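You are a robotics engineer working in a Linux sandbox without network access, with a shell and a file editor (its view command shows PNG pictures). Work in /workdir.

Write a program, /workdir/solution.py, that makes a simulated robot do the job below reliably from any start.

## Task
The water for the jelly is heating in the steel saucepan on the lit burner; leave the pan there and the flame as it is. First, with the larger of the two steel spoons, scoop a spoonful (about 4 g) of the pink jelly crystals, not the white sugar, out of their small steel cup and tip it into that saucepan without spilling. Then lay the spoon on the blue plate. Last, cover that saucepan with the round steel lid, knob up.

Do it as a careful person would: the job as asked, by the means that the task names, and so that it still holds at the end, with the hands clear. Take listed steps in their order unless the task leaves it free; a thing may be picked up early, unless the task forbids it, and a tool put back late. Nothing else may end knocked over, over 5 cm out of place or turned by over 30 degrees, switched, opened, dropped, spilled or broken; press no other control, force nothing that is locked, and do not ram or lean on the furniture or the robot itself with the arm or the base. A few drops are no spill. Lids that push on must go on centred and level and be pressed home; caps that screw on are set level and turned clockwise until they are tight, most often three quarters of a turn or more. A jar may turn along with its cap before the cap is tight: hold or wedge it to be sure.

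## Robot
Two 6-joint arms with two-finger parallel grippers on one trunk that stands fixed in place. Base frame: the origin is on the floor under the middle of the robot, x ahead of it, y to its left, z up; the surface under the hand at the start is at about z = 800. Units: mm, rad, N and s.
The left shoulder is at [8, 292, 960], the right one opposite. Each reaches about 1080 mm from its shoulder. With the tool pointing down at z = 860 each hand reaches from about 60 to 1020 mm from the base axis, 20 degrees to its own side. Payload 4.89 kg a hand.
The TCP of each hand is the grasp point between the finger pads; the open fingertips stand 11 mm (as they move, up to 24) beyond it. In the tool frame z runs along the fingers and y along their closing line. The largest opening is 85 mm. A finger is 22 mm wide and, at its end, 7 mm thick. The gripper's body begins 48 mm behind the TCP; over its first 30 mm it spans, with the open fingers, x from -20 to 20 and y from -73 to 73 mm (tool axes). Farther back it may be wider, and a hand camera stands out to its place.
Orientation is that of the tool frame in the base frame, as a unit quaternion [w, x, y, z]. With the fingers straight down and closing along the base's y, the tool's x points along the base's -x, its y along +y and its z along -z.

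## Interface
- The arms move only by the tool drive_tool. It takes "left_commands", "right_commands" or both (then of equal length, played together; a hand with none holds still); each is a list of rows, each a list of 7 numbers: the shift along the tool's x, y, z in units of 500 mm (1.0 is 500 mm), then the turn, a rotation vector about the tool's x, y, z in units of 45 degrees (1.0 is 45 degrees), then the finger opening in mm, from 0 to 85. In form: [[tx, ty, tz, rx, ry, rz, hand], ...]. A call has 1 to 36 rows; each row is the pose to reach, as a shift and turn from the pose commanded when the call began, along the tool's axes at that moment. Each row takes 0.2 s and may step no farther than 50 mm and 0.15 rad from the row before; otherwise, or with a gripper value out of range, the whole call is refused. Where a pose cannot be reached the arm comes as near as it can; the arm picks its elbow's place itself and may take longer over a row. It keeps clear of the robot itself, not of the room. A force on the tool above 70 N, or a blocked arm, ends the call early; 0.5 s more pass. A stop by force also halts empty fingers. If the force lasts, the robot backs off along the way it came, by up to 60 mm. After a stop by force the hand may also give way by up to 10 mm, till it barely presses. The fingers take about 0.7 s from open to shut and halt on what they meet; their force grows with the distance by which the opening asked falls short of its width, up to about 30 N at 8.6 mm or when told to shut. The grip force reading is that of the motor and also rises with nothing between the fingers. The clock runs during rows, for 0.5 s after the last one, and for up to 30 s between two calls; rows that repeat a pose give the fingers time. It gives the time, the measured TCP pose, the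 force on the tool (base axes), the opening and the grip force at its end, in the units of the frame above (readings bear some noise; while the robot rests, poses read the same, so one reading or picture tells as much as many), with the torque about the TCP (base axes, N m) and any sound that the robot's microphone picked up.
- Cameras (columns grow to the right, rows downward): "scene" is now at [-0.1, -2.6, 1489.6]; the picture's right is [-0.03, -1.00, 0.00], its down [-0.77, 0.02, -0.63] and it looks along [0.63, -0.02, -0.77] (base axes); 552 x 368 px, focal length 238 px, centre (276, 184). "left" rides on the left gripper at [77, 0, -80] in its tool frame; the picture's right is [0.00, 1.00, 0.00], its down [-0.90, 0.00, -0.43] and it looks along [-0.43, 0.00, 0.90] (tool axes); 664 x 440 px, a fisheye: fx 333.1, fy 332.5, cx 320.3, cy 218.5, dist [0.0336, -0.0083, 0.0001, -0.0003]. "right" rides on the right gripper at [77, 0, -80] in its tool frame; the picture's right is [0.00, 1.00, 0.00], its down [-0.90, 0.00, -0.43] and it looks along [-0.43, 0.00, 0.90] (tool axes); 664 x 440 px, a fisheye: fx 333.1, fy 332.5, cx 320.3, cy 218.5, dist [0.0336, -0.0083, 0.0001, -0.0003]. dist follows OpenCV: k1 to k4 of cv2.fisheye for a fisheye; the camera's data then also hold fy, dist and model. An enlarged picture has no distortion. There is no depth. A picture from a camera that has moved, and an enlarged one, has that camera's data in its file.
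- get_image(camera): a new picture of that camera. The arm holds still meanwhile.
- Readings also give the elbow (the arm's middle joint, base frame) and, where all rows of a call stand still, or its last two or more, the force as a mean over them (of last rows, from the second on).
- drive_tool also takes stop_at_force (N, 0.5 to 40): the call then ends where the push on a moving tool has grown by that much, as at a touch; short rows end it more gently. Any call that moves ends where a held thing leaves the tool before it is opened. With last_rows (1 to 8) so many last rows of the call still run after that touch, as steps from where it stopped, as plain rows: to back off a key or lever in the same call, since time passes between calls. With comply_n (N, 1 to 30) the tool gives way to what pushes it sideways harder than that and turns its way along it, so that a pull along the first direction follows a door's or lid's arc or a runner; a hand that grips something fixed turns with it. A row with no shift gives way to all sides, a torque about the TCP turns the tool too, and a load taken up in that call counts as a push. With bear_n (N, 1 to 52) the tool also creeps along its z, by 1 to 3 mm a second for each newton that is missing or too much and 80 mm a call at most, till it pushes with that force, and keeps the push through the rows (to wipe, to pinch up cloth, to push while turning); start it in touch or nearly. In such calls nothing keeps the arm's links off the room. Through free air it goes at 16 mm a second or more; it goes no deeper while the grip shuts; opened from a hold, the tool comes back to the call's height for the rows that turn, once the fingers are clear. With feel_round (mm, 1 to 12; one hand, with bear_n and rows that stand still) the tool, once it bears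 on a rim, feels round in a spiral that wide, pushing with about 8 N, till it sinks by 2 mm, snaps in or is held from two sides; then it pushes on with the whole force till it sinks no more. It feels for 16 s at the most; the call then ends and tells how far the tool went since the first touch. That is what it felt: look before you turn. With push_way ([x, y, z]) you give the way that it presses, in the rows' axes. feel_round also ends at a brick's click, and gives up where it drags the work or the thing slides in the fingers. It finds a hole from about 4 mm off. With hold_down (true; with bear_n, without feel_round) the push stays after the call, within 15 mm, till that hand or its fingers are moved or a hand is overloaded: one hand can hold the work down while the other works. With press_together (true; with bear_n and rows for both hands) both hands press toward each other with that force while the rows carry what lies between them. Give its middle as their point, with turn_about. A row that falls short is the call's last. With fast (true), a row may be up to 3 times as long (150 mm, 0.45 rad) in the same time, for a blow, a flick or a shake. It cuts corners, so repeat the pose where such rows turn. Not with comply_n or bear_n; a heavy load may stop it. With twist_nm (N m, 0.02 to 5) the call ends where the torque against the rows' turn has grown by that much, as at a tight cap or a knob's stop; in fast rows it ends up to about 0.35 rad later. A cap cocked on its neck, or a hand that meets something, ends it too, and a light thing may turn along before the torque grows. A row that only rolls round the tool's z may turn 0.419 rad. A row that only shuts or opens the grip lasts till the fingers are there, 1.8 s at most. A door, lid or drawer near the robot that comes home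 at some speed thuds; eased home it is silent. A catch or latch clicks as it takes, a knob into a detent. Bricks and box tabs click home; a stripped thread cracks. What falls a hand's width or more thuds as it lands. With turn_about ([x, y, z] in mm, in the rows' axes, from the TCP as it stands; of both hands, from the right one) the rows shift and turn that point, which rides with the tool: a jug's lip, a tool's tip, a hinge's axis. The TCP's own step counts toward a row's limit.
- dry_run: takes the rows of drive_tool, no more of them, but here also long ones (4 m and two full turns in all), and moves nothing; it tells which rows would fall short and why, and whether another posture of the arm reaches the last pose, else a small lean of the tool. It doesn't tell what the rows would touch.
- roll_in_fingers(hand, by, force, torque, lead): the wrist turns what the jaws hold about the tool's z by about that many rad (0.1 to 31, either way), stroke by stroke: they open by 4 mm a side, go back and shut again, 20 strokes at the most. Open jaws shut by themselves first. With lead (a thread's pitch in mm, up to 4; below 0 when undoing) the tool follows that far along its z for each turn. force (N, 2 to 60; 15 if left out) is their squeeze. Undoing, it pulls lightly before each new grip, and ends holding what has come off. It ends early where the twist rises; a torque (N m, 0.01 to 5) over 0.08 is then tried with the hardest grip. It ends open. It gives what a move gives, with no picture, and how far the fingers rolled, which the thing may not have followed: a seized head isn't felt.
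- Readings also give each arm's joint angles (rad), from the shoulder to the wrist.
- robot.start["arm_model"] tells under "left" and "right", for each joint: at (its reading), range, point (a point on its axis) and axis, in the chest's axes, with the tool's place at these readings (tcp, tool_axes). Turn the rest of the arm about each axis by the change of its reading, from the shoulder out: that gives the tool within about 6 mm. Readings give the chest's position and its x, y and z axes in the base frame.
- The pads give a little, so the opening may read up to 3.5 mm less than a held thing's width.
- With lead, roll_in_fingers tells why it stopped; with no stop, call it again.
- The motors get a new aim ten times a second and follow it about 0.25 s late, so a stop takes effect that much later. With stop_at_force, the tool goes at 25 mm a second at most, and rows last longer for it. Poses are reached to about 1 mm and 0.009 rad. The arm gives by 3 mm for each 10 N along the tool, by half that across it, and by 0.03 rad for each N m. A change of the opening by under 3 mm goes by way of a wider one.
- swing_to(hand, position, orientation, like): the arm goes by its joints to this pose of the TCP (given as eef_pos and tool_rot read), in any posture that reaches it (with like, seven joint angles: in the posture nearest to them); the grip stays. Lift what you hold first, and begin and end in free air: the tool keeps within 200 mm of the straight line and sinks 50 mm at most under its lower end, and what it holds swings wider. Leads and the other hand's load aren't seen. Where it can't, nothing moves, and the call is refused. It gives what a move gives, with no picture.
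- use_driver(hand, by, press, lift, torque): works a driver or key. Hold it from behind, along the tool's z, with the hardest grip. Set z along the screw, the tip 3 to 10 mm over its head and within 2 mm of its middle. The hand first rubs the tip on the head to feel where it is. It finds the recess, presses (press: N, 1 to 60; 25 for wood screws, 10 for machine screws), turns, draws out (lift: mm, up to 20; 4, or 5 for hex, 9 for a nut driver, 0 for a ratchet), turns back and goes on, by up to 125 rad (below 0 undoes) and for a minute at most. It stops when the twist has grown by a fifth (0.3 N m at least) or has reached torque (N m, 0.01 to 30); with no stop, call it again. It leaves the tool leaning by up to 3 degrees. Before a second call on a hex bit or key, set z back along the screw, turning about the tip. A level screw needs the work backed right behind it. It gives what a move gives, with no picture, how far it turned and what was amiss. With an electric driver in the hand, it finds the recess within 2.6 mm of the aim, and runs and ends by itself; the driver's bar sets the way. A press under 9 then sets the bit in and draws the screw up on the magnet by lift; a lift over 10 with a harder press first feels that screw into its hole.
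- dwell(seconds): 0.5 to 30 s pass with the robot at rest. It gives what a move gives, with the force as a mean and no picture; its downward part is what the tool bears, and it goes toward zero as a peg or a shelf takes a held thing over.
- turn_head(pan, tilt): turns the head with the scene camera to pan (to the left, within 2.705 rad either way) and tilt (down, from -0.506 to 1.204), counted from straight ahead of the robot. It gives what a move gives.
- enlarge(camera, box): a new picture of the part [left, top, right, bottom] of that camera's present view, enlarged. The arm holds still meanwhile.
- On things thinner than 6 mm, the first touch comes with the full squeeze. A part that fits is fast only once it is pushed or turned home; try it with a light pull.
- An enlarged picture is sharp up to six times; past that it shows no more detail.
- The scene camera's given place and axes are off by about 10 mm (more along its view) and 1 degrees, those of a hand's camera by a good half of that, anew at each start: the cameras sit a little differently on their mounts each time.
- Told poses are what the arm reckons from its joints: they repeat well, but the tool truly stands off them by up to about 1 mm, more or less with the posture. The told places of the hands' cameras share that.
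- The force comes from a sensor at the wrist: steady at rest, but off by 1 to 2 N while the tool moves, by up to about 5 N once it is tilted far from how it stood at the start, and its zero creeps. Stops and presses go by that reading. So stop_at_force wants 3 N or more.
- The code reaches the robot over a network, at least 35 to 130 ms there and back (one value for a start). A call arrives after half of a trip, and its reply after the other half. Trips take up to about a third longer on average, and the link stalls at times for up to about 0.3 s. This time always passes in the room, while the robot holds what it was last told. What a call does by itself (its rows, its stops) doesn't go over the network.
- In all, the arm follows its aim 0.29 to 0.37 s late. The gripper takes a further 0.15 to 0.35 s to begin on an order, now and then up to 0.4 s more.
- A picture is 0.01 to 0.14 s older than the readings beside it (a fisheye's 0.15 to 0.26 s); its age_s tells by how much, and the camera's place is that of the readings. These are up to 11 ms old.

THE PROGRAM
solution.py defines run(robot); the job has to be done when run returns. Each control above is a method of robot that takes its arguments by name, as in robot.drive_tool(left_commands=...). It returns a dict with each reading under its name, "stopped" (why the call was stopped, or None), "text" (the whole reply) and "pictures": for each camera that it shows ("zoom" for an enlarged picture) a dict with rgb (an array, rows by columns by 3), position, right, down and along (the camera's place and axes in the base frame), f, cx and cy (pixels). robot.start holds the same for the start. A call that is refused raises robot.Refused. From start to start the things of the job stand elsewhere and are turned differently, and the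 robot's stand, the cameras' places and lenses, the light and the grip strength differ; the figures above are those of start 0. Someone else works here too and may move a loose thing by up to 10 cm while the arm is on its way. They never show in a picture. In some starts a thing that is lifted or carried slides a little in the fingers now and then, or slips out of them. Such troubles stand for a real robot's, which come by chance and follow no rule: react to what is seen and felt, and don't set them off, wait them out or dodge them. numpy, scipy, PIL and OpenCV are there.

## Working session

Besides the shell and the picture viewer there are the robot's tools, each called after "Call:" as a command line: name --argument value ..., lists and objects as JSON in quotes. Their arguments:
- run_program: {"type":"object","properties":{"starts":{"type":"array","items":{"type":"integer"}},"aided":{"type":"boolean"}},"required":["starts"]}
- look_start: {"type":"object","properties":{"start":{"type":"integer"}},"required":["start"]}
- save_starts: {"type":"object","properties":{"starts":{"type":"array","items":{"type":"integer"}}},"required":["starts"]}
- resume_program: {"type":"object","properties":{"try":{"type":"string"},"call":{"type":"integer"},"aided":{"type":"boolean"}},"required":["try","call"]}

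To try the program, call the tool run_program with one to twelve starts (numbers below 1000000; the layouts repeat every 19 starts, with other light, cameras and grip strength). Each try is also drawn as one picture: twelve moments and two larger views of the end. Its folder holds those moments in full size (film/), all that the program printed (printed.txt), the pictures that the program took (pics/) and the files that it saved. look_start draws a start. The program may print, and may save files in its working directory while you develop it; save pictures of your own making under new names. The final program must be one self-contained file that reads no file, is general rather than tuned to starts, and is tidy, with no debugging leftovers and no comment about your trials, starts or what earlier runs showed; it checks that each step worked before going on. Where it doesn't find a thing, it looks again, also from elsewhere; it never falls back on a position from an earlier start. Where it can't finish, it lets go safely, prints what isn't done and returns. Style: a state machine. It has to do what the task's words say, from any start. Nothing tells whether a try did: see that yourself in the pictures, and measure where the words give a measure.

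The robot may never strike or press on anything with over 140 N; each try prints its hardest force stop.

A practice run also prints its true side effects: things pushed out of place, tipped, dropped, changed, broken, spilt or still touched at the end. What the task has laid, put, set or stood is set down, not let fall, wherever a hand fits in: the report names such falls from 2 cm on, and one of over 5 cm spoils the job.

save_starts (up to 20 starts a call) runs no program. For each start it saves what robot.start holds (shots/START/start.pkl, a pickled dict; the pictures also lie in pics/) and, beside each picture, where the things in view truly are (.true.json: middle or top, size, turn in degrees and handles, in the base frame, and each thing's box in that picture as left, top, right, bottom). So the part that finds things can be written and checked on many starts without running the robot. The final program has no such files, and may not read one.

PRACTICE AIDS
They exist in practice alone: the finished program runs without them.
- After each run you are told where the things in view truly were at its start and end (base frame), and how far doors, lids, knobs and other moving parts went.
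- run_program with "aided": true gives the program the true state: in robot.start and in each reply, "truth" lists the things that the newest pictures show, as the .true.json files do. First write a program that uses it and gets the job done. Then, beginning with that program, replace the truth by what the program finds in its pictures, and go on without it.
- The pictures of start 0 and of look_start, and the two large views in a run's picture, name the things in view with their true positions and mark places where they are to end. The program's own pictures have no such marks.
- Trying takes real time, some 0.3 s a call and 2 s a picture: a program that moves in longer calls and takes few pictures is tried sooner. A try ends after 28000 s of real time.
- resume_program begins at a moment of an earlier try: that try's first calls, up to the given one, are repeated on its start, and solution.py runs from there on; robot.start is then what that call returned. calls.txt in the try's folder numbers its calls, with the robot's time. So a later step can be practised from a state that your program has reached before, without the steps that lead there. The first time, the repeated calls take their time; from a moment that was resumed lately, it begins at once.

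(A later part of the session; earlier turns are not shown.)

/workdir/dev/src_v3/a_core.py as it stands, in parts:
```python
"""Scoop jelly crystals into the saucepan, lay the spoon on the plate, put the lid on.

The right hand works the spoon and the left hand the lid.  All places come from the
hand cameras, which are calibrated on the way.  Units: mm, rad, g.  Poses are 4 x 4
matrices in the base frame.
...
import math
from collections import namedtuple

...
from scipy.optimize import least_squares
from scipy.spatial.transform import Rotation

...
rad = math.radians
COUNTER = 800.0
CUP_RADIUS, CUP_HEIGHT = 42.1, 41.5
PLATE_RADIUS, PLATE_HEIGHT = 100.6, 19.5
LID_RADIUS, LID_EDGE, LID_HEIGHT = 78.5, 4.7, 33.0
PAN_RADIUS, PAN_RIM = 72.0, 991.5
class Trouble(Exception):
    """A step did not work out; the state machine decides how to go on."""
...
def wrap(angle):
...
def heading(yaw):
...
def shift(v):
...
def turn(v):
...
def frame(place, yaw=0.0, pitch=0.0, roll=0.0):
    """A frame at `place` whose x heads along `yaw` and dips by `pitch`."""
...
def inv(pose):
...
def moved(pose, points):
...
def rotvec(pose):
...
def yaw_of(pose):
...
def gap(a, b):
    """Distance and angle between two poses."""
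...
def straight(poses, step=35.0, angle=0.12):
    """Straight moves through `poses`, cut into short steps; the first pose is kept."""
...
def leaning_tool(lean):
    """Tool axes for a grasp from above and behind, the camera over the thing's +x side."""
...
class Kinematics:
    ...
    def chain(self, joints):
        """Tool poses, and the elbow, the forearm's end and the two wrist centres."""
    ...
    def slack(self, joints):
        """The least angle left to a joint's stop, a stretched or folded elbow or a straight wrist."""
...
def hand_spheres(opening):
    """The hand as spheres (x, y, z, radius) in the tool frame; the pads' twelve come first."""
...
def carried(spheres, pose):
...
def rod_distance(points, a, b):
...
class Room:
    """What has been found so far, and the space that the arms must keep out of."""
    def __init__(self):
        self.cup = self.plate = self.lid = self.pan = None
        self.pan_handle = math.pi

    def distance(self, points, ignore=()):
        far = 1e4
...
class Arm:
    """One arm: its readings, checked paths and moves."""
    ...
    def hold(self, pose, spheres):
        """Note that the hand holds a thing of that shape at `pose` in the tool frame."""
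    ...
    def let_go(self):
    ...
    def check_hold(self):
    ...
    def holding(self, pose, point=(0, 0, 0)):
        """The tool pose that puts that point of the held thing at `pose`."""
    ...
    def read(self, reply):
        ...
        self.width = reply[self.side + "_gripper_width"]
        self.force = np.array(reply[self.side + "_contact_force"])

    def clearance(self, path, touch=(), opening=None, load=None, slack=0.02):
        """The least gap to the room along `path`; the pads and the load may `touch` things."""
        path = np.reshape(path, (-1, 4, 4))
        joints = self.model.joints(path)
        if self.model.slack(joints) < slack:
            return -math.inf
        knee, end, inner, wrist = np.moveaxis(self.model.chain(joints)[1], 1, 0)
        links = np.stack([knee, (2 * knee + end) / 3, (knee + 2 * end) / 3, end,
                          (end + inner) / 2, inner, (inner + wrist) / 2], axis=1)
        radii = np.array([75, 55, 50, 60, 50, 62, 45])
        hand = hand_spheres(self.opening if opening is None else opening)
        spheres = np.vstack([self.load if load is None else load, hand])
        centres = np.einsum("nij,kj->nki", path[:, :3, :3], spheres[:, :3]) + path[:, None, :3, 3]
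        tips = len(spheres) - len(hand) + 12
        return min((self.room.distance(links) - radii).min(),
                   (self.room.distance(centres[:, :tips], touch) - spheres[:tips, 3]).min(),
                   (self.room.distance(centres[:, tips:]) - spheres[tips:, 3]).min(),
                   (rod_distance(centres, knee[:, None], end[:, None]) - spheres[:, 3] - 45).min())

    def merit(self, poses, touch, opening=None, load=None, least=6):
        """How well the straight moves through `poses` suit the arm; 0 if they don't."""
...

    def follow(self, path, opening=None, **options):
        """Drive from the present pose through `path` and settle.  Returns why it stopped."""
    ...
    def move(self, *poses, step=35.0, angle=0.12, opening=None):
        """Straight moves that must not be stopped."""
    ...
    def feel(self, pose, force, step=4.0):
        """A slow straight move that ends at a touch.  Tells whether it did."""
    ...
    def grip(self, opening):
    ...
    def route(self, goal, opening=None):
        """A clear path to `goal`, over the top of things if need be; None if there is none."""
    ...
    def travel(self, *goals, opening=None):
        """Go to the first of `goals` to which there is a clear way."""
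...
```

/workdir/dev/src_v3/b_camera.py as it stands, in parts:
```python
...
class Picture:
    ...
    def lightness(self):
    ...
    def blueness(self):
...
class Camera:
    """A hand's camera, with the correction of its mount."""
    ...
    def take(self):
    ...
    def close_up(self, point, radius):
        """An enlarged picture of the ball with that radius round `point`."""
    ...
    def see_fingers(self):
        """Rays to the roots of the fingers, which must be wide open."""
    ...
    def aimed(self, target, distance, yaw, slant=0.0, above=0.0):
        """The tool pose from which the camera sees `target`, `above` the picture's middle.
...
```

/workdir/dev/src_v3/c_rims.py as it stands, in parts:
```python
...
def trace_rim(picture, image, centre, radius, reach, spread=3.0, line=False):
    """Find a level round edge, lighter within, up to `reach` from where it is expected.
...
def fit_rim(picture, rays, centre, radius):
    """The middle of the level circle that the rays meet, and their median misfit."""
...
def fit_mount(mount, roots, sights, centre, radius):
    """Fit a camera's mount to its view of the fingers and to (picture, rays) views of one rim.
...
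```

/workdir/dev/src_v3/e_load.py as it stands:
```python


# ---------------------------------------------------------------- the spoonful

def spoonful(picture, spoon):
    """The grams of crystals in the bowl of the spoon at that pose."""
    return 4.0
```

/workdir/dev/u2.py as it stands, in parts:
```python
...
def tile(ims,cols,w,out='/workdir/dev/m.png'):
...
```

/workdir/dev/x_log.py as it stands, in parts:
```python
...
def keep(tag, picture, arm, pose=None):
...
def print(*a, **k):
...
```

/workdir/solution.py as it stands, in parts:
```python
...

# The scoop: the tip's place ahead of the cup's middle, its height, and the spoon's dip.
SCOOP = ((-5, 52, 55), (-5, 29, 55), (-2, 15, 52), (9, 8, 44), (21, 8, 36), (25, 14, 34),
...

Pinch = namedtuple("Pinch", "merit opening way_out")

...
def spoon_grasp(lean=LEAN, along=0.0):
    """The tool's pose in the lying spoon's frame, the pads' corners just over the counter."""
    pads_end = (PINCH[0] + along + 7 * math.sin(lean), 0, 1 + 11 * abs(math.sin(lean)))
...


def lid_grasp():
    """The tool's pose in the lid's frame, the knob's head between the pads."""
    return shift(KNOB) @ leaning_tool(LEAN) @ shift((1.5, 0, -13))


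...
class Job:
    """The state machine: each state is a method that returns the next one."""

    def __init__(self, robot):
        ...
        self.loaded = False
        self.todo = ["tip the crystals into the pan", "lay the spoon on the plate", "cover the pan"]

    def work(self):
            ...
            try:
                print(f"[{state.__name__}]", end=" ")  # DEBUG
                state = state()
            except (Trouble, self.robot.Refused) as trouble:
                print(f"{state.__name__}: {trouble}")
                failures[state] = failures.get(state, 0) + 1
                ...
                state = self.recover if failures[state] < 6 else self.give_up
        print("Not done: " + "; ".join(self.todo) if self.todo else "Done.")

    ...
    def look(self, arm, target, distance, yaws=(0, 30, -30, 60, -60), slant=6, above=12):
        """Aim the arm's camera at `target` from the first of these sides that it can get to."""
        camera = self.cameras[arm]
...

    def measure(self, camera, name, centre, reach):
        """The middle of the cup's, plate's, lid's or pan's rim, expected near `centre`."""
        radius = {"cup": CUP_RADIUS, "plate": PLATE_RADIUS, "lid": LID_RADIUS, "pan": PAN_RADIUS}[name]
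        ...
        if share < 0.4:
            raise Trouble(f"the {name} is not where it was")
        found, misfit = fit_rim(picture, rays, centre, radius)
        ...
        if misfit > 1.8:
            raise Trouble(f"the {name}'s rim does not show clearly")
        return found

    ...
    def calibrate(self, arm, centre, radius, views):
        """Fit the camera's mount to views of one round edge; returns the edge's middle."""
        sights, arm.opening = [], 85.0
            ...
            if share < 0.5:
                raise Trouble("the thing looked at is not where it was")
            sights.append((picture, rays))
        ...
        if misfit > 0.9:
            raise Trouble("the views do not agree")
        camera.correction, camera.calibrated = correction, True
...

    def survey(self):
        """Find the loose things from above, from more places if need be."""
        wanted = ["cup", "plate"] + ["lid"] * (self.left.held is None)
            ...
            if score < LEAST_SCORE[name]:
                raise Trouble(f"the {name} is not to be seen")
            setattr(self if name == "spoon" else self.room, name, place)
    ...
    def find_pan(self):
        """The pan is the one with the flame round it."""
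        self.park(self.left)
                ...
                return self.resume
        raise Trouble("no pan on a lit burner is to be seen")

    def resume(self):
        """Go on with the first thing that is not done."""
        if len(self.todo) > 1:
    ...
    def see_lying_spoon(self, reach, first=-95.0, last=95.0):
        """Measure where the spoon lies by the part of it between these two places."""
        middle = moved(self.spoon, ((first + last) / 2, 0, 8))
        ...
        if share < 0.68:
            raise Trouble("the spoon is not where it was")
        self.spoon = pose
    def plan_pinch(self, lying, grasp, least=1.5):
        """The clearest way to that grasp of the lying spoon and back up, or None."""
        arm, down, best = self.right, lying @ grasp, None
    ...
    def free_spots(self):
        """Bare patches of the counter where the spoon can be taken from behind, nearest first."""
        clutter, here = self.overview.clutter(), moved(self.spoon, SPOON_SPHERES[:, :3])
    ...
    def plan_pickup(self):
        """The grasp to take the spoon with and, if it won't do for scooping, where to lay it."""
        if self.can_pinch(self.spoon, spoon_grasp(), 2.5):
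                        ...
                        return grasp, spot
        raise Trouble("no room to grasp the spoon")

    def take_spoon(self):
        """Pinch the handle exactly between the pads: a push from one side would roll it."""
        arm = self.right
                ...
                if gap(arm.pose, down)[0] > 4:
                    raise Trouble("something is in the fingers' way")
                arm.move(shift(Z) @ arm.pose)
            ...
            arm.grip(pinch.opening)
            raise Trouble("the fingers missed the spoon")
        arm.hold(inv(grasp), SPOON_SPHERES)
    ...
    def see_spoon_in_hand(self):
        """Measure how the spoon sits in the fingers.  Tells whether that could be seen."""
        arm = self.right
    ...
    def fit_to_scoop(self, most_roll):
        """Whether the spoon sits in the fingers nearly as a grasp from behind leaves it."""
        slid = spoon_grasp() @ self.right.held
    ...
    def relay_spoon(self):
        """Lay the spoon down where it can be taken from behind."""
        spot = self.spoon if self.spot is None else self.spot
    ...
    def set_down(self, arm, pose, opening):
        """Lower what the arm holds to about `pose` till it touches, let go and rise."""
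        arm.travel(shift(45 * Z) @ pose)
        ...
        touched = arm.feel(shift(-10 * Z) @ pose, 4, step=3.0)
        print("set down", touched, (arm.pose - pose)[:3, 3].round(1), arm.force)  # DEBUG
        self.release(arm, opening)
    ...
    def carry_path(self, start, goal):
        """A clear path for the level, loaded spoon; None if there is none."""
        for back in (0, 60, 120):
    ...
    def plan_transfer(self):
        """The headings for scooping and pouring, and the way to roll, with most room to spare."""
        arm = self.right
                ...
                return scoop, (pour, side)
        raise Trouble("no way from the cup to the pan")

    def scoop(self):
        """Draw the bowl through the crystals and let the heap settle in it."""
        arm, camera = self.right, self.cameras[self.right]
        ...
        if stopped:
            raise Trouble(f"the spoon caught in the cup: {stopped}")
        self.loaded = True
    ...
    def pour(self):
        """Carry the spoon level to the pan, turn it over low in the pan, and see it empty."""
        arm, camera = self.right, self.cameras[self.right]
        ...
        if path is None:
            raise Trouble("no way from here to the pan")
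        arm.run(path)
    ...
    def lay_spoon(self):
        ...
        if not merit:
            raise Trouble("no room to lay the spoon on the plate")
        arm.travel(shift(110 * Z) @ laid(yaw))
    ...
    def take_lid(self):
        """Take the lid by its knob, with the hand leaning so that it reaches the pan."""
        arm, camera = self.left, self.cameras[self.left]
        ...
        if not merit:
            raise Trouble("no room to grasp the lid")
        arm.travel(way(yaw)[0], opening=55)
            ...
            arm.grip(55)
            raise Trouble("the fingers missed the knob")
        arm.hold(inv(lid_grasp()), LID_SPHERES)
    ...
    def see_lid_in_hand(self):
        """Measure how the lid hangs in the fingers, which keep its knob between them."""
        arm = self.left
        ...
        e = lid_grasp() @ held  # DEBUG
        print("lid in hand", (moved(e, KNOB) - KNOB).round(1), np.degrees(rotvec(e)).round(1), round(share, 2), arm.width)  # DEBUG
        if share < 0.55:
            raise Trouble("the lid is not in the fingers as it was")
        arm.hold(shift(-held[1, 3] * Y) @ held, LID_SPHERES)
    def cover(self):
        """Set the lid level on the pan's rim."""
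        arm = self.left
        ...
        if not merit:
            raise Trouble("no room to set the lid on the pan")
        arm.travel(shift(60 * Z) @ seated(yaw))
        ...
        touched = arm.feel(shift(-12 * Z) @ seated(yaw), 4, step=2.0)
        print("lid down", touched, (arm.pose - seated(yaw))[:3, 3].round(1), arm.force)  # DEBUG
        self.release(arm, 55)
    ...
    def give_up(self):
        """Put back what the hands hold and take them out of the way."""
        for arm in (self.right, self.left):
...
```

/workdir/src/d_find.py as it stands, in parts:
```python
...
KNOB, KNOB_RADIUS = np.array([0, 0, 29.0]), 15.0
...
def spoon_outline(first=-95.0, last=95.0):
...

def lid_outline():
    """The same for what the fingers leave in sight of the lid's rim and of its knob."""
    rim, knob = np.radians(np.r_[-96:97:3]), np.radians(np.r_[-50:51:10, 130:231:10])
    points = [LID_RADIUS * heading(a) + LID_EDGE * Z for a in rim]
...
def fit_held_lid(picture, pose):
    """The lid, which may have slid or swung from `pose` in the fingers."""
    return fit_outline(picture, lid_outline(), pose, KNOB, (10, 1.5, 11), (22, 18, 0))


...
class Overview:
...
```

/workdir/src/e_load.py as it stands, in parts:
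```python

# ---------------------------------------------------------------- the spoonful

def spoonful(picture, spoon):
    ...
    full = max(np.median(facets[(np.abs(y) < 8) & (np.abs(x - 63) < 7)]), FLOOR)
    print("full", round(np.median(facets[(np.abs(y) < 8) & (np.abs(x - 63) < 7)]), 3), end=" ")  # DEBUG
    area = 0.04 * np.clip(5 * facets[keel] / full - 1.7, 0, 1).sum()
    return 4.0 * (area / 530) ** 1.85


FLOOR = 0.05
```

View /workdir/dev/m.png

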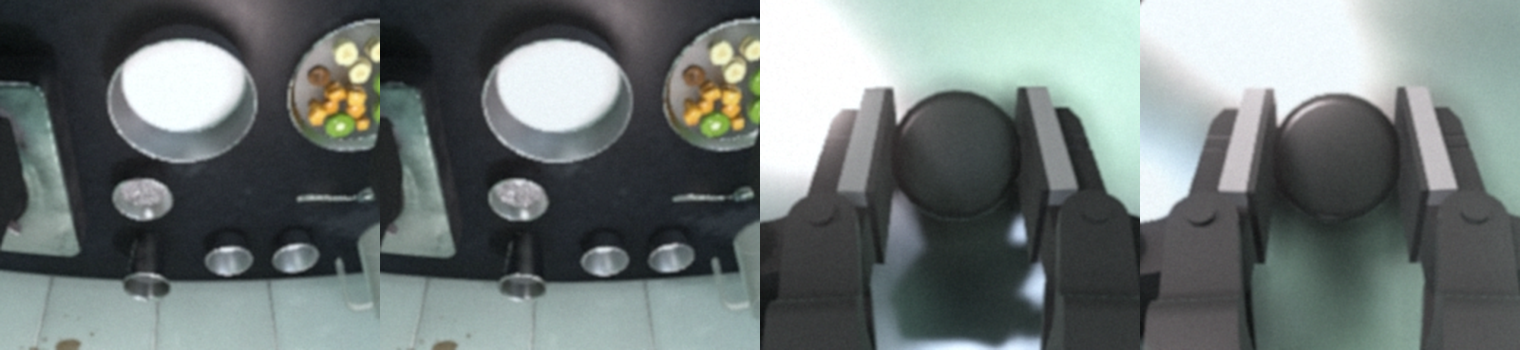

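View /workdir/runs/011_start21/pics/116_left.png

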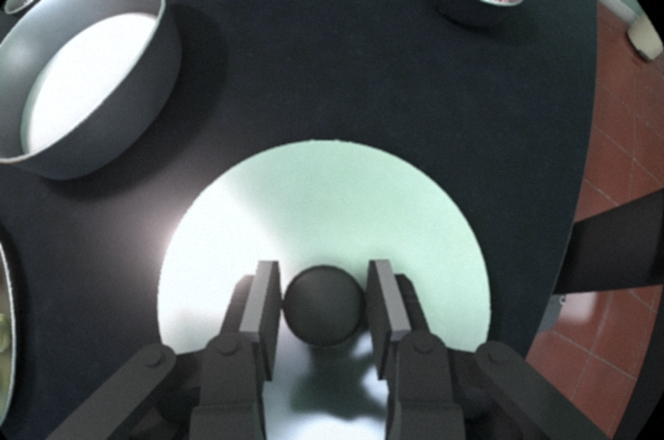

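```bash
cd /workdir && python3 - <<'EOF'
s=open('src/a_core.py').read()
def rep(a,b,cnt=1):
    global s
    assert s.count(a)==cnt,(a,s.count(a)); s=s.replace(a,b)
rep('''        self.pan_handle = math.pi
''','''        self.pan_handle = math.pi
        self.arms = {}
''')
rep('''        self.force = np.array(reply[self.side + "_contact_force"])
''','''        self.force = np.array(reply[self.side + "_contact_force"])  # DEBUG
        joints = np.delete(reply[self.side + "_joint angles"], 2)
        self.room.arms[self.side] = self.body(joints, hand_spheres(self.width))[0]

    def body(self, joints, spheres):
        """For each posture, the arm's seven spheres and then these, given in the tool frame."""
        poses, points = self.model.chain(joints)
        knee, end, inner, wrist = np.moveaxis(points, 1, 0)
        links = np.stack([knee, (2 * knee + end) / 3, (knee + 2 * end) / 3, end,
                          (end + inner) / 2, inner, (inner + wrist) / 2], axis=1)
        hand = np.einsum("nij,kj->nki", poses[:, :3, :3], spheres[:, :3]) + poses[:, None, :3, 3]
        radii = np.r_[75, 55, 50, 60, 50, 62, 45, spheres[:, 3]]
        return np.dstack([np.concatenate([links, hand], axis=1), np.tile(radii, (len(poses), 1))])
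''')
a=s.index('        path = np.reshape(path, (-1, 4, 4))\n        joints = self.model.joints(path)'); b=s.index('    def merit(')
s=s[:a]+'''        joints = self.model.joints(path)
        if self.model.slack(joints) < slack:
            return -math.inf
        load = self.load if load is None else load
        hand = hand_spheres(self.opening if opening is None else opening)
        body = self.body(joints, np.vstack([load, hand]))
        centres, radii = body[..., :3], body[0, :, 3]
        gaps = self.room.distance(centres)
        tips = slice(7, 7 + len(load) + 12)
        gaps[:, tips] = self.room.distance(centres[:, tips], touch)
        forearm = rod_distance(centres[:, 7:], centres[:, :1], centres[:, 3:4]) - 45
        other = self.room.arms["left" if self.side == "right" else "right"]
        between = cdist(centres.reshape(-1, 3), other[:, :3]) - other[:, 3] - 15
        gaps[:, 7:] = np.minimum(gaps[:, 7:], forearm)
        return (np.minimum(gaps, between.min(1).reshape(gaps.shape)) - radii).min()

'''+s[b:]
rep('from scipy.spatial.transform','from scipy.spatial.distance import cdist\nfrom scipy.spatial.transform')
open('src/a_core.py','w').write(s)

s=open('src/e_load.py').read()
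rep('FLOOR)','0.06)'); rep('\n\nFLOOR = 0.05\n',''); rep('(area / 530) ** 1.85','(area / 536) ** 1.75')
s=''.join(l for l in s.splitlines(True) if 'print("full"' not in l)
open('src/e_load.py','w').write(s)

s=open('src/d_find.py').read()
rep('''def lid_outline():
    """The same for what the fingers leave in sight of the lid's rim and of its knob."""
    rim, knob = np.radians(np.r_[-96:97:3]), np.radians(np.r_[-50:51:10, 130:231:10])''','''def lid_outline(span):
    """The same for the lid's knob and its rim, up to `span` degrees to each side."""
    rim, knob = np.radians(np.r_[-span:span:3]), np.radians(np.r_[-50:51:10, 130:231:10])''')
rep('''    return fit_outline(picture, lid_outline(), pose, KNOB, (10, 1.5, 11), (22, 18, 0))
''','''    return fit_outline(picture, lid_outline(96), pose, KNOB, (10, 1.5, 11), (22, 18, 0))


def fit_seated_lid(picture, pose):
    """The lid on the pan, where it may lie off `pose` or askew."""
    return fit_outline(picture, lid_outline(180), pose, 0 * Z, (16, 16, 0), (12, 12, 0))
''')
open('src/d_find.py','w').write(s)
EOF
cat > src/f_job.py <<'EOF'


# ---------------------------------------------------------------- the job

POUR, LAY, COVER = "tip the crystals into the pan", "lay the spoon on the plate", "cover the pan"
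WANTED_GRAMS = 4.0

# The spoon and the lid as spheres (x, y, z, radius) in their own frames.
SPOON_SPHERES = np.array([(-88, 0, 2, 7), (-68, 0, 2, 7), (-45, 0, 5, 7), (12, 0, 14, 5),
                          (28, 0, 15, 5), (46, 0, 8, 11), (62, 9, 7, 11), (62, -9, 7, 11),
                          (76, 5, 7, 11), (76, -5, 7, 11), (88, 0, 9, 8)], float)
LID_SPHERES = np.array([(*(70 * heading(a)[:2]), 6, 10) for a in np.radians(range(0, 360, 20))])
LEAN = rad(40)
HEADINGS = np.radians(np.arange(-180, 180, 10))

# The scoop: the tip's place ahead of the cup's middle, its height, and the spoon's dip.
SCOOP = ((-5, 52, 55), (-5, 29, 55), (-2, 15, 52), (9, 8, 44), (21, 8, 36), (25, 14, 34),
         (25, 40, 34), (27, 46, 16), (29, 52, 0))

LEAST_SCORE = {"cup": 0.35, "plate": 0.3, "lid": 0.5, "spoon": 0.55}

Pinch = namedtuple("Pinch", "merit opening way_out")


def spoon_grasp(lean=LEAN, along=0.0):
    """The tool's pose in the lying spoon's frame, the pads' corners just over the counter."""
    pads_end = (PINCH[0] + along + 7 * math.sin(lean), 0, 1 + 11 * abs(math.sin(lean)))
    return shift(pads_end) @ leaning_tool(lean) @ shift(-24 * Z)


def lid_grasp():
    """The tool's pose in the lid's frame, the knob's head between the pads."""
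    return shift(KNOB) @ leaning_tool(LEAN) @ shift((1.5, 0, -13))


def plumb(x, y, z):
    return frame((x, y, z)) @ turn(math.pi * Y)


class Job:
    """The state machine: each state is a method that returns the next one."""

    def __init__(self, robot):
        self.robot, self.room = robot, Room()
        self.right, self.left = (Arm(robot, side, self.room) for side in ("right", "left"))
        self.cameras = {arm: Camera(robot, arm) for arm in (self.right, self.left)}
        self.todo = [POUR, LAY, COVER]
        self.overview = self.spoon = self.spot = self.bowl_picture = None
        self.scoop_yaw = self.pour_way = None
        self.depth, self.exit_dip, self.shed_dip = 0.0, 41.0, 0.0
        self.loaded = self.weighed = False
        self.visits, self.failures = Counter(), Counter()

    def work(self):
        state = self.survey
        while state is not None:
            self.visits[state] += 1
            if self.visits[state] > 24:
                state = self.give_up
            try:
                print(f"[{state.__name__}]", end=" ")  # DEBUG
                state = state()
            except (Trouble, self.robot.Refused) as trouble:
                print(f"{state.__name__}: {trouble}")
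                self.failures[state] += 1
                if state == self.give_up:
                    break
                state = self.recover if self.failures[state] < 6 else self.give_up
        print("Not done: " + "; ".join(self.todo) if self.todo else "Done.")

    def resume(self):
        """Go on with the first thing that is not done."""
        if LAY in self.todo:
            self.park(self.left)
            if not self.cameras[self.right].calibrated:
                return self.calibrate_right
            if self.right.held is None:
                return self.take_spoon
            return self.go_to_cup if POUR in self.todo else self.lay_spoon
        self.park(self.right)
        if COVER in self.todo:
            return self.take_lid if self.cameras[self.left].calibrated else self.calibrate_left
        self.park(self.left)
        return None

    # ---- looking

    def park(self, arm):
        side = 1 if arm is self.left else -1
        arm.travel(*(plumb(x, side * y, 1250) for x, y in ((340, 600), (380, 500), (450, 500))))

    def look(self, arm, target, distance, yaws=(0, 30, -30, 60, -60), slant=6, above=12):
        """Aim the arm's camera at `target` from the first of these sides that it can get to."""
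        camera = self.cameras[arm]
        arm.travel(*(camera.aimed(target, distance + farther, rad(yaw), rad(slant + more), rad(above))
                     for more, farther in ((0, 0), (15, 0), (-15, 0), (15, 80), (30, 80))
                     for yaw in yaws))
        return camera

    def measure(self, camera, name, centre, reach):
        """The middle of the cup's, plate's, lid's or pan's rim, expected near `centre`."""
        radius = {"cup": CUP_RADIUS, "plate": PLATE_RADIUS, "lid": LID_RADIUS, "pan": PAN_RADIUS}[name]
        picture = camera.close_up(centre, radius + reach + 10)
        image = picture.blueness() if name == "plate" else picture.lightness()
        rays, share = trace_rim(picture, image, centre, radius, reach, 2.0, line=name == "pan")
        print("measure", name, round(share, 2), end=" ")  # DEBUG
        if share < 0.4:
            raise Trouble(f"the {name} is not where it was")
        found, misfit = fit_rim(picture, rays, centre, radius)
        print(found.round(1), (found - centre).round(1), round(misfit, 2))  # DEBUG
        if misfit > 1.8:
            raise Trouble(f"the {name}'s rim does not show clearly")
        return found

    def measure_standing(self, camera, name, reach):
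        rim = {"cup": CUP_HEIGHT, "plate": PLATE_HEIGHT, "lid": LID_EDGE}[name] * Z
        setattr(self.room, name, self.measure(camera, name, getattr(self.room, name) + rim, reach) - rim)

    def measure_pan(self, arm):
        side = 1 if arm is self.right else -1
        camera = self.look(arm, self.room.pan, 330, (side * 22, side * 10, side * 35), 32)
        self.room.pan = self.measure(camera, "pan", self.room.pan, 26)

    def overviews(self):
        """Maps of the counter from one place after another.  A hand that holds stays put."""
        if self.right.held is not None:
            x, y, _ = self.right.pose[:3, 3]
            yield Overview(self.cameras[self.right].take(), (230, y - 400), (840, y + 400))
        for count, (arm, x, y) in enumerate((
                (self.right, 480, -160), (self.left, 480, 330), (self.right, 600, -20),
                (self.left, 600, 450), (self.right, 420, -380), (self.left, 400, 100))):
            other = self.left if arm is self.right else self.right
            if arm.held is None:
                if other.held is None and (count >= 2 or arm.route(plumb(x, y, 1260)) is None):
                    self.park(other)
                if arm.route(plumb(x, y, 1260)) is not None:
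                    arm.travel(plumb(x, y, 1260))
                    view = Overview(self.cameras[arm].take(), (230, y - 560), (840, y + 560))
                    self.overview = view if count == 0 else self.overview
                    yield view

    def survey(self):
        """Find the loose things from above, from more places if need be."""
        wanted = ["cup", "plate", "lid"] + ["spoon"] * (LAY in self.todo)
        if self.right.held is not None:
            wanted = ["cup" if POUR in self.todo else "plate"]
        found = {name: (0.0, None) for name in wanted}
        for count, view in enumerate(self.overviews(), 1):
            for name in wanted:
                found[name] = max(found[name], getattr(view, name)(), key=lambda f: f[0])
            missing = [name for name in wanted if found[name][0] < LEAST_SCORE[name]]
            if not missing and count >= min(2, len(wanted)):
                break
        print({n: (round(f[0], 2), (f[1][:2, 3] if n == "spoon" else f[1][:2]).round()) for n, f in found.items()})  # DEBUG
        for name, (score, place) in found.items():
            if score < LEAST_SCORE[name]:
                raise Trouble(f"the {name} is not to be seen")
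            setattr(self if name == "spoon" else self.room, name, place)
        return self.find_pan if self.room.pan is None else self.resume

    def find_pan(self):
        """The pan is the one with the flame round it."""
        self.park(self.left)
        for y, yaw in ((0, 15), (-150, 0), (150, 30)):
            camera = self.look(self.right, np.array([860.0, y, 950]), 500, (yaw, 0), 40, 10)
            score, place = Overview(camera.take(), (600, y - 450), (1150, y + 450)).pan()
            print("pan", round(score, 2), place)  # DEBUG
            if score > 0.35:
                self.room.pan = place
                return self.resume
        raise Trouble("no pan on a lit burner is to be seen")

    def calibrate(self, arm, centre, radius, views):
        """Fit the camera's mount to views of one round edge; returns the edge's middle."""
        sights, arm.opening = [], 85.0
        for view in views:
            camera = self.look(arm, centre, *view)
            picture = camera.close_up(centre, radius + 32)
            rays, share = trace_rim(picture, picture.lightness(), centre, radius, 26, 5)
            print("view", round(share, 2), end=" ")  # DEBUG
            if share < 0.5:
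                raise Trouble("the thing looked at is not where it was")
            sights.append((picture, rays))
        centre, correction, misfit = fit_mount(camera.mount, camera.see_fingers(), sights, centre, radius)
        print("calibrated", centre.round(1), correction[:3, 3].round(1), round(misfit, 2))  # DEBUG
        if misfit > 0.9:
            raise Trouble("the views do not agree")
        camera.correction = correction
        return centre

    def calibrate_right(self):
        rim = CUP_HEIGHT * Z
        self.room.cup = self.calibrate(self.right, self.room.cup + rim, CUP_RADIUS, (
            (400, (30, 0), 15, 15), (210, (-60, -80, -40), 10, 10),
            (210, (120, 100, 140), 10, 10), (210, (30, 0, 60), 25, 20))) - rim
        self.measure_pan(self.right)
        self.cameras[self.right].calibrated = True
        return self.take_spoon

    def calibrate_left(self):
        rim = LID_EDGE * Z
        self.room.lid = self.calibrate(self.left, self.room.lid + rim, LID_RADIUS, (
            (420, (0, -30), 10, 15), (260, (90, 70, 110), 10, 12),
            (260, (-90, -70, -110), 10, 12), (260, (0, -30, 30), 35, 15))) - rim
        self.measure_pan(self.left)
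        self.cameras[self.left].calibrated = True
        return self.take_lid

    # ---- taking the spoon

    def see_lying_spoon(self, reach, first=-95.0, last=95.0):
        """Measure where the spoon lies by the part of it between these two places."""
        middle = moved(self.spoon, ((first + last) / 2, 0, 8))
        picture = self.cameras[self.right].close_up(middle, (last - first) / 2 + reach + 22)
        pose, share = fit_lying_spoon(picture, self.spoon, reach, spoon_outline(first, last))
        print("spoon", pose[:3, 3].round(1), np.degrees(rotvec(pose))[2].round(1), round(share, 2))  # DEBUG
        keep("lying", picture, self.right, pose)  # DEBUG
        if share < 0.68:
            raise Trouble("the spoon is not where it was")
        self.spoon = pose

    def plan_pinch(self, lying, grasp, least=1.5):
        """The clearest way to that grasp of the lying spoon and back up, or None."""
        arm, down, best = self.right, lying @ grasp, None
        load = carried(SPOON_SPHERES, inv(grasp))
        if arm.clearance(down, ("counter",), 15, slack=0.04) < least:
            return None
        for back in (0, 25, 50):
            way_out = [lying @ shift(step) @ grasp
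                       for step in ((0, 0, 0), (0, 0, 5), (-back, 0, 8), (-back, 0, 45))]
            leaving = arm.clearance(straight(way_out[1:], 12), ("counter",), 8, load)
            for opening in (24, 15):
                coming = arm.clearance(straight([way_out[-1], down], 12), ("counter",), opening)
                merit = min(coming, 8) + min(leaving, 8) - 0.02 * back + 0.05 * opening
                if coming >= least and leaving >= min(least, 0) - 4 and (not best or merit > best.merit):
                    best = Pinch(merit, opening, way_out)
        return best

    def can_pinch(self, lying, grasp, least):
        pinch = self.plan_pinch(lying, grasp, least)
        return pinch is not None and self.right.route(pinch.way_out[-1], pinch.opening) is not None

    def free_spots(self):
        """Bare patches of the counter where the spoon can be taken from behind, nearest first."""
        clutter, here = self.overview.clutter(), moved(self.spoon, SPOON_SPHERES[:, :3])
        for _, dx, dy, spin in sorted(
                (math.hypot(dx, dy) / 60 + abs(spin), dx, dy, spin) for spin in HEADINGS[::2]
                for dx in range(-150, 151, 25) for dy in range(-150, 151, 25)):
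            spot = frame((*(self.spoon[:2, 3] + (dx, dy)), COUNTER), yaw_of(self.spoon) + spin)
            there = moved(spot, SPOON_SPHERES[:, :3])
            elsewhere = rod_distance(there, here[0], here[-1]) > 55
            if (there[:, 0].min() > self.room.pan[0] - 480
                    and not (self.overview.at(clutter, there) & elsewhere).any()
                    and self.room.distance(np.vstack([there, there + 45 * Z]), ("counter",)).min() > 35
                    and self.right.merit([spot @ spoon_grasp()], ("counter",), 24, least=10) > 1
                    and self.can_pinch(spot, spoon_grasp(), 10)):
                yield spot

    def plan_pickup(self):
        """The grasp to take the spoon with and, if it won't do for scooping, where to lay it."""
        if self.can_pinch(self.spoon, spoon_grasp(), 2.5):
            return spoon_grasp(), None
        spots = list(itertools.islice(self.free_spots(), 12))
        for along, spin, lean in itertools.product((0, 12, -14, -28), (0, math.pi),
                                                   (25, 10, -5, 40, -20, -35)):
            grasp = spoon_grasp(rad(lean), along) @ turn(spin * Z)
            if self.can_pinch(self.spoon, grasp, 2.5):
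                for spot in spots:
                    if self.plan_pinch(spot, grasp, 8):
                        return grasp, spot
        raise Trouble("no room to grasp the spoon")

    def take_spoon(self):
        """Pinch the handle exactly between the pads: a push from one side would roll it."""
        arm = self.right
        camera = self.look(arm, moved(self.spoon, PINCH), 300)
        self.see_lying_spoon(20)
        if rod_distance(self.room.cup, *moved(self.spoon, SPOON_SPHERES[[0, -1], :3])) < 100:
            self.measure_standing(camera, "cup", 20)
        grasp, self.spot = self.plan_pickup()
        pinch, facing_bowl = self.plan_pinch(self.spoon, grasp), grasp[0, 0] > 0
        arm.travel(pinch.way_out[-1], opening=pinch.opening)
        for reach in (6, 3):
            self.see_lying_spoon(reach, *((-25, 95) if facing_bowl else (-95, 5)))
            down = self.spoon @ grasp
            print("aside", (inv(arm.pose) @ down)[1, 3].round(2))  # DEBUG
            if reach == 6:
                arm.move(down @ inv(pinch.way_out[0]) @ pinch.way_out[-1])
            if arm.feel(down, 6):
                print("touched", arm.pose[:3, 3] - down[:3, 3])  # DEBUG
                if gap(arm.pose, down)[0] > 4:
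                    raise Trouble("something is in the fingers' way")
                arm.move(shift(Z) @ arm.pose)
        print("reached", (inv(arm.pose) @ down)[:3, 3].round(2))  # DEBUG
        arm.grip(0)
        print("gripped", np.degrees(math.asin(grasp[0, 2])).round(), facing_bowl, arm.width, arm.force)  # DEBUG
        if not 4 < arm.width < 15:
            arm.grip(pinch.opening)
            raise Trouble("the fingers missed the spoon")
        arm.hold(inv(grasp), SPOON_SPHERES)
        arm.taken_at = down
        arm.move(*(down @ inv(pinch.way_out[0]) @ pose for pose in pinch.way_out[1:]), step=15)
        arm.check_hold()
        seen = facing_bowl and self.see_spoon_in_hand()
        if self.spot is None and seen and self.fit_to_scoop(7, 9):
            return self.resume
        return self.relay_spoon

    def see_spoon_in_hand(self):
        """Measure how the spoon sits in the fingers.  Tells whether that could be seen."""
        arm = self.right
        arm.check_hold()
        before = arm.pose @ arm.held
        self.bowl_picture = self.cameras[arm].close_up(moved(before, (55, 0, 12)), 62)
        pose, share = fit_held_spoon(self.bowl_picture, before)
        e = spoon_grasp() @ inv(arm.pose) @ pose  # DEBUG
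        print("in hand", (moved(e, BOWL) - BOWL).round(1), np.degrees(rotvec(e)).round(), round(share, 2), arm.width)  # DEBUG
        keep("bowl", self.bowl_picture, arm, pose)  # DEBUG
        if share > 0.55:
            arm.hold(inv(arm.pose) @ pose, SPOON_SPHERES)
        return share > 0.55

    def fit_to_scoop(self, most_roll, most_slide):
        """Whether the spoon sits in the fingers nearly as a grasp from behind leaves it."""
        slid = spoon_grasp() @ self.right.held
        roll, pitch, _ = np.degrees(np.abs(rotvec(slid)))
        return roll < most_roll and pitch < 12 and abs(moved(slid, PINCH)[0] - PINCH[0]) < most_slide

    def relay_spoon(self):
        """Lay the spoon down where it can be taken from behind."""
        spot = self.spoon if self.spot is None else self.spot
        self.set_down(self.right, self.right.holding(spot), 24)
        self.spoon, self.spot = spot, None
        return self.take_spoon

    def set_down(self, arm, pose, opening):
        """Lower what the arm holds to about `pose` till it touches, let go and rise."""
        arm.travel(shift(45 * Z) @ pose)
        touched = arm.feel(shift(-10 * Z) @ pose, 4)
        print("set down", touched, (arm.pose - pose)[:3, 3].round(1), arm.force)  # DEBUG
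        self.release(arm, opening)

    @staticmethod
    def release(arm, opening):
        arm.grip(opening)
        arm.let_go()
        arm.move(shift(15 * Z) @ arm.pose, shift(60 * Z) @ arm.pose, step=15)

    # ---- the spoonful

    def over_cup(self, yaw, ahead, height, dip, point=TIP):
        place = self.room.cup + ahead * heading(yaw) + height * Z
        return self.right.holding(frame(place, yaw, rad(dip)), point)

    def waiting_pose(self, yaw):
        return self.over_cup(yaw, -45, 75, 0, BOWL)

    def lowered_pose(self, yaw):
        return self.over_cup(yaw, 3, 50, 20)

    def scoop_poses(self, yaw):
        return [self.over_cup(yaw, ahead, height - self.depth * (height < 25),
                              max(dip, self.exit_dip) if dip > 20 else dip)
                for ahead, height, dip in SCOOP]

    def settle_poses(self, yaw):
        return [self.over_cup(yaw, 0, height, dip, BOWL) for height, dip in ((66, -8), (76, -17), (76, 0))]

    def pour_poses(self, yaw, side):
        return [self.right.holding(frame(self.room.pan + height * Z, yaw, rad(dip), side * rad(roll)), BOWL)
                for height, dip, roll in ((75, 0, 0), (38, 4, 0), (24, 22, 30), (18, 35, 70),
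                                          (18, 35, 108))]

    def carry_path(self, start, goal):
        """A clear path for the level, loaded spoon; None if there is none."""
        for back in (0, 60, 120):
            aside = shift(-back * X) @ start
            top = shift((goal[2, 3] - start[2, 3]) * Z) @ aside
            path = straight([start, shift(15 * Z) @ aside, top, goal], 22, 0.06)
            if self.right.clearance(path, ("cup",)) > 10:
                return path
        return None

    def plan_transfer(self):
        """The headings for scooping and pouring, and the way to roll, with most room to spare."""
        arm = self.right
        scoops = [(arm.merit([self.waiting_pose(yaw), self.lowered_pose(yaw), *self.scoop_poses(yaw),
                              *self.settle_poses(yaw)], ("cup", "counter")), yaw) for yaw in HEADINGS]
        pours = [(arm.merit(self.pour_poses(yaw, side), ("pan",)), yaw, side)
                 for yaw in HEADINGS for side in (1, -1)]
        pairs = sorted(((a + b - 0.2 * abs(wrap(scoop - pour)), scoop, pour, side)
                        for a, scoop in scoops if a for b, pour, side in pours if b), reverse=True)
        for _, scoop, pour, side in pairs[:80]:
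            if self.carry_path(self.settle_poses(scoop)[-1], self.pour_poses(pour, side)[0]) is not None:
                return scoop, (pour, side)
        raise Trouble("no way from the cup to the pan")

    def go_to_cup(self):
        """Bring the level spoon to the cup and see exactly where that stands."""
        self.scoop_yaw, self.pour_way = self.plan_transfer()
        self.right.travel(self.waiting_pose(self.scoop_yaw))
        self.measure_standing(self.cameras[self.right], "cup", 20)
        if self.see_spoon_in_hand() and self.fit_to_scoop(13, 11) or self.loaded:
            return self.scoop
        return self.relay_spoon

    def scoop(self):
        """Draw the bowl through the crystals and let the heap settle in it."""
        arm, yaw = self.right, self.scoop_yaw
        arm.move(self.lowered_pose(yaw), self.scoop_poses(yaw)[0], step=12, angle=0.09)
        self.measure_standing(self.cameras[arm], "cup", 6)
        self.see_spoon_in_hand()
        self.loaded, self.shed_dip = True, 0.0
        stopped = arm.follow(straight([arm.pose, *self.scoop_poses(yaw)], 4, 0.05), stop_at_force=12)
        if stopped:
            raise Trouble(f"the spoon caught in the cup: {stopped}")
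        arm.move(*self.settle_poses(yaw), step=6, angle=0.06)
        return self.weigh

    def see_spoonful(self):
        self.see_spoon_in_hand()
        grams = spoonful(self.bowl_picture, self.right.pose @ self.right.held)
        print("spoonful", round(grams, 2), self.depth, self.exit_dip, self.shed_dip)  # DEBUG
        return grams

    def weigh(self):
        """Judge the spoonful by eye; too much is shed, too little is scooped afresh."""
        excess = self.see_spoonful() - WANTED_GRAMS
        self.weighed = abs(excess) < min(0.55 + 0.07 * self.visits[self.weigh], 1.3)
        if self.weighed:
            return self.pour
        if excess > 0:
            self.shed_dip = self.shed_dip + 3 if self.shed_dip else 31.0
            return self.shed
        if not self.shed_dip:
            self.depth, self.exit_dip = min(self.depth + 1, 3), max(self.exit_dip - 3, 30)
        return self.scoop

    def shed(self):
        """Tilt the spoon low in the cup, so that the top of the heap rolls back."""
        arm, yaw = self.right, self.scoop_yaw
        arm.move(self.lowered_pose(yaw), self.over_cup(yaw, 3, 44, self.shed_dip), step=8, angle=0.06)
        arm.move(self.lowered_pose(yaw), self.scoop_poses(yaw)[-1], *self.settle_poses(yaw),
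                 step=6, angle=0.06)
        return self.weigh

    def pour(self):
        """Carry the spoon level to the pan, turn it over low in the pan, and see it empty."""
        arm = self.right
        path = self.carry_path(arm.pose, self.pour_poses(*self.pour_way)[0])
        if path is None:
            raise Trouble("no way from here to the pan")
        arm.run(path)
        self.room.pan = self.measure(self.cameras[arm], "pan", self.room.pan, 14)
        if self.see_spoonful() < WANTED_GRAMS / 2 and not self.failures[self.pour]:
            self.weighed = False
            raise Trouble("the crystals did not stay in the spoon")
        for _ in range(3):
            poses = self.pour_poses(*self.pour_way)
            arm.move(*poses[1:], step=10, angle=0.09)
            self.robot.dwell(seconds=0.5)
            arm.move(*poses[-2::-1])
            if self.see_spoonful() < 0.3:
                self.loaded = self.weighed = False
                self.todo.remove(POUR)
                return self.lay_spoon
        raise Trouble("crystals stay in the spoon")

    # ---- putting the spoon away

    def lay_spoon(self):
        """Lay the spoon across the plate's middle."""
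        arm, camera = self.right, self.cameras[self.right]

        def laid(yaw):
            return arm.holding(frame(self.room.plate + 13 * Z, yaw, rad(2.5)))

        now = yaw_of(arm.pose @ arm.held)
        merit, yaw = max((arm.merit([shift(110 * Z) @ laid(yaw), laid(yaw)], ("plate", "counter"), 30)
                          * (1 - 0.05 * abs(wrap(yaw - now))), yaw) for yaw in HEADINGS)
        if not merit:
            raise Trouble("no room to lay the spoon on the plate")
        arm.travel(shift(110 * Z) @ laid(yaw))
        self.measure_standing(camera, "plate", 26)
        self.see_spoon_in_hand()
        self.spoon = laid(yaw) @ arm.held
        self.set_down(arm, laid(yaw), 30)
        return self.check_spoon

    def check_spoon(self):
        """See the spoon lie on the plate."""
        camera = self.look(self.right, self.room.plate, 300)
        self.measure_standing(camera, "plate", 14)
        self.see_lying_spoon(14)
        if np.linalg.norm((self.spoon[:3, 3] - self.room.plate)[:2]) > 25:
            return self.take_spoon
        self.todo.remove(LAY)
        return self.resume

    # ---- the lid

    def take_lid(self):
        """Take the lid by its knob, with the hand leaning so that it reaches the pan."""
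        arm, camera = self.left, self.cameras[self.left]

        def way(yaw):
            down = frame(self.room.lid, yaw) @ lid_grasp()
            return [shift(70 * Z) @ down, down]

        merit, yaw = max((arm.merit(way(yaw), ("lid", "counter"), 55) * (1 - 0.05 * abs(yaw + 0.5)), yaw)
                         for yaw in HEADINGS)
        if not merit:
            raise Trouble("no room to grasp the lid")
        arm.travel(way(yaw)[0], opening=55)
        self.measure_standing(camera, "lid", 20)
        hover, down = way(yaw)
        arm.move(hover, shift(25 * Z) @ down)
        if arm.feel(down, 6):
            raise Trouble("something is in the fingers' way")
        arm.grip(0)
        print("gripped", np.degrees(yaw), arm.width, arm.force)  # DEBUG
        if not 22 < arm.width < 34:
            arm.grip(55)
            raise Trouble("the fingers missed the knob")
        arm.hold(inv(lid_grasp()), LID_SPHERES)
        arm.taken_at, self.room.lid = down, None
        arm.move(shift(10 * Z) @ down, shift(45 * Z) @ down, step=12)
        self.see_lid_in_hand()
        slid = lid_grasp() @ arm.held
        firm = np.linalg.norm(moved(slid, KNOB) - KNOB) < 4.5 and abs(rotvec(slid)[0]) < rad(7)
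        return self.cover if firm else self.put_lid_back

    def see_lid_in_hand(self):
        """Measure how the lid hangs in the fingers, which keep its knob between them."""
        arm = self.left
        arm.check_hold()
        picture = self.cameras[arm].take()
        pose, share = fit_held_lid(picture, arm.pose @ arm.held)
        held = inv(arm.pose) @ pose
        e = lid_grasp() @ held  # DEBUG
        print("lid in hand", (moved(e, KNOB) - KNOB).round(1), np.degrees(rotvec(e)).round(1), round(share, 2), arm.width)  # DEBUG
        keep("lid", picture, arm, pose)  # DEBUG
        if share < 0.55:
            raise Trouble("the lid is not in the fingers as it was")
        arm.hold(shift(-moved(held, KNOB)[1] * Y) @ held, LID_SPHERES)

    def put_lid_back(self):
        """Set the lid down where it was, to take it afresh."""
        spot = self.left.taken_at @ inv(lid_grasp())
        self.set_down(self.left, self.left.holding(spot), 46)
        self.room.lid = spot[:3, 3]
        return self.take_lid

    def cover(self):
        """Set the lid level on the pan's rim."""
        arm = self.left

        def seated(yaw):
            return arm.holding(frame(self.room.pan, yaw))

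        merit, yaw = max((arm.merit([shift(55 * Z) @ seated(yaw), seated(yaw)], ("pan", "handle")), yaw)
                         for yaw in HEADINGS)
        print("cover", merit, np.degrees(yaw))  # DEBUG
        if not merit:
            raise Trouble("no room to set the lid on the pan")
        arm.travel(shift(55 * Z) @ seated(yaw))
        for height in (16, 9):
            self.see_lid_in_hand()
            arm.move(shift(height * Z) @ seated(yaw), step=15)
        touched = arm.feel(shift(-12 * Z) @ seated(yaw), 4, step=2.0)
        print("lid down", touched, (arm.pose - seated(yaw))[:3, 3].round(1), arm.force)  # DEBUG
        self.release(arm, 46)
        self.room.lid = self.room.pan - LID_SEAT * Z
        return self.check_lid

    def check_lid(self):
        """See the lid lie level in the middle of the pan, or else take it again."""
        camera = self.look(self.left, self.room.pan, 300, (-22, -10, -35), 25)
        picture = camera.close_up(self.room.lid, LID_RADIUS + 30)
        pose, share = fit_seated_lid(picture, shift(self.room.lid))
        keep("seated", picture, self.left, pose)  # DEBUG
        print("seated", (pose[:3, 3] - self.room.pan).round(1), np.degrees(rotvec(pose)).round(1), round(share, 2))  # DEBUG
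        if share < 0.5:
            self.room.lid = None
            raise Trouble("the lid is not on the pan")
        self.room.lid = pose[:3, 3]
        if np.linalg.norm((self.room.lid - self.room.pan)[:2]) > 5 or pose[2, 2] < math.cos(rad(5)):
            return self.take_lid
        self.todo.remove(COVER)
        return self.resume

    # ---- when something goes wrong

    def recover(self):
        """See what the hands still hold, lift them clear, and take up the work again."""
        reply = self.robot.dwell(seconds=0.5)
        for arm in (self.right, self.left):
            arm.read(reply)
            if arm.width < 1:
                arm.grip(15)
                arm.let_go()
            if arm.clearance(arm.pose, slack=-1) < 30:
                arm.move(shift(50 * Z) @ arm.pose, step=15)
        if self.right.held is None:
            self.loaded = self.weighed = False
        if self.left.held is not None:
            return self.put_lid_back
        return self.pour if self.weighed else self.survey

    def give_up(self):
        """Put back what the hands hold and take them out of the way."""
        for arm in (self.right, self.left):
            if arm.held is not None:
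                self.set_down(arm, arm.taken_at, arm.width + 16)
            self.park(arm)


def run(robot):
    Job(robot).work()
EOF
sed -i 's/^from collections import namedtuple/from collections import Counter, namedtuple/; s/^LID_RADIUS, LID_EDGE, LID_HEIGHT = 78.5, 4.7, 33.0/LID_RADIUS, LID_EDGE, LID_HEIGHT, LID_SEAT = 78.5, 4.7, 33.0, 2.0/' src/a_core.py
dev/build.sh dev/x_log.py && cd dev && timeout 500 python3 t_mc.py 1 25 | tail -5
```

```text
1461 solution.py
14 10 [658. -12.] 94 FAIL plan0 no room to grasp the spoon
14 11 [640.  77.] 73 FAIL plan0 no room to grasp the spoon
14 22 [623.  81.] 106 FAIL look2 right arm: no clear way relay(l-20F d50 a-20 r4 1s)
14 23 [636.  66.] 79 FAIL plan0 no room to grasp the spoon
469 475 115
```

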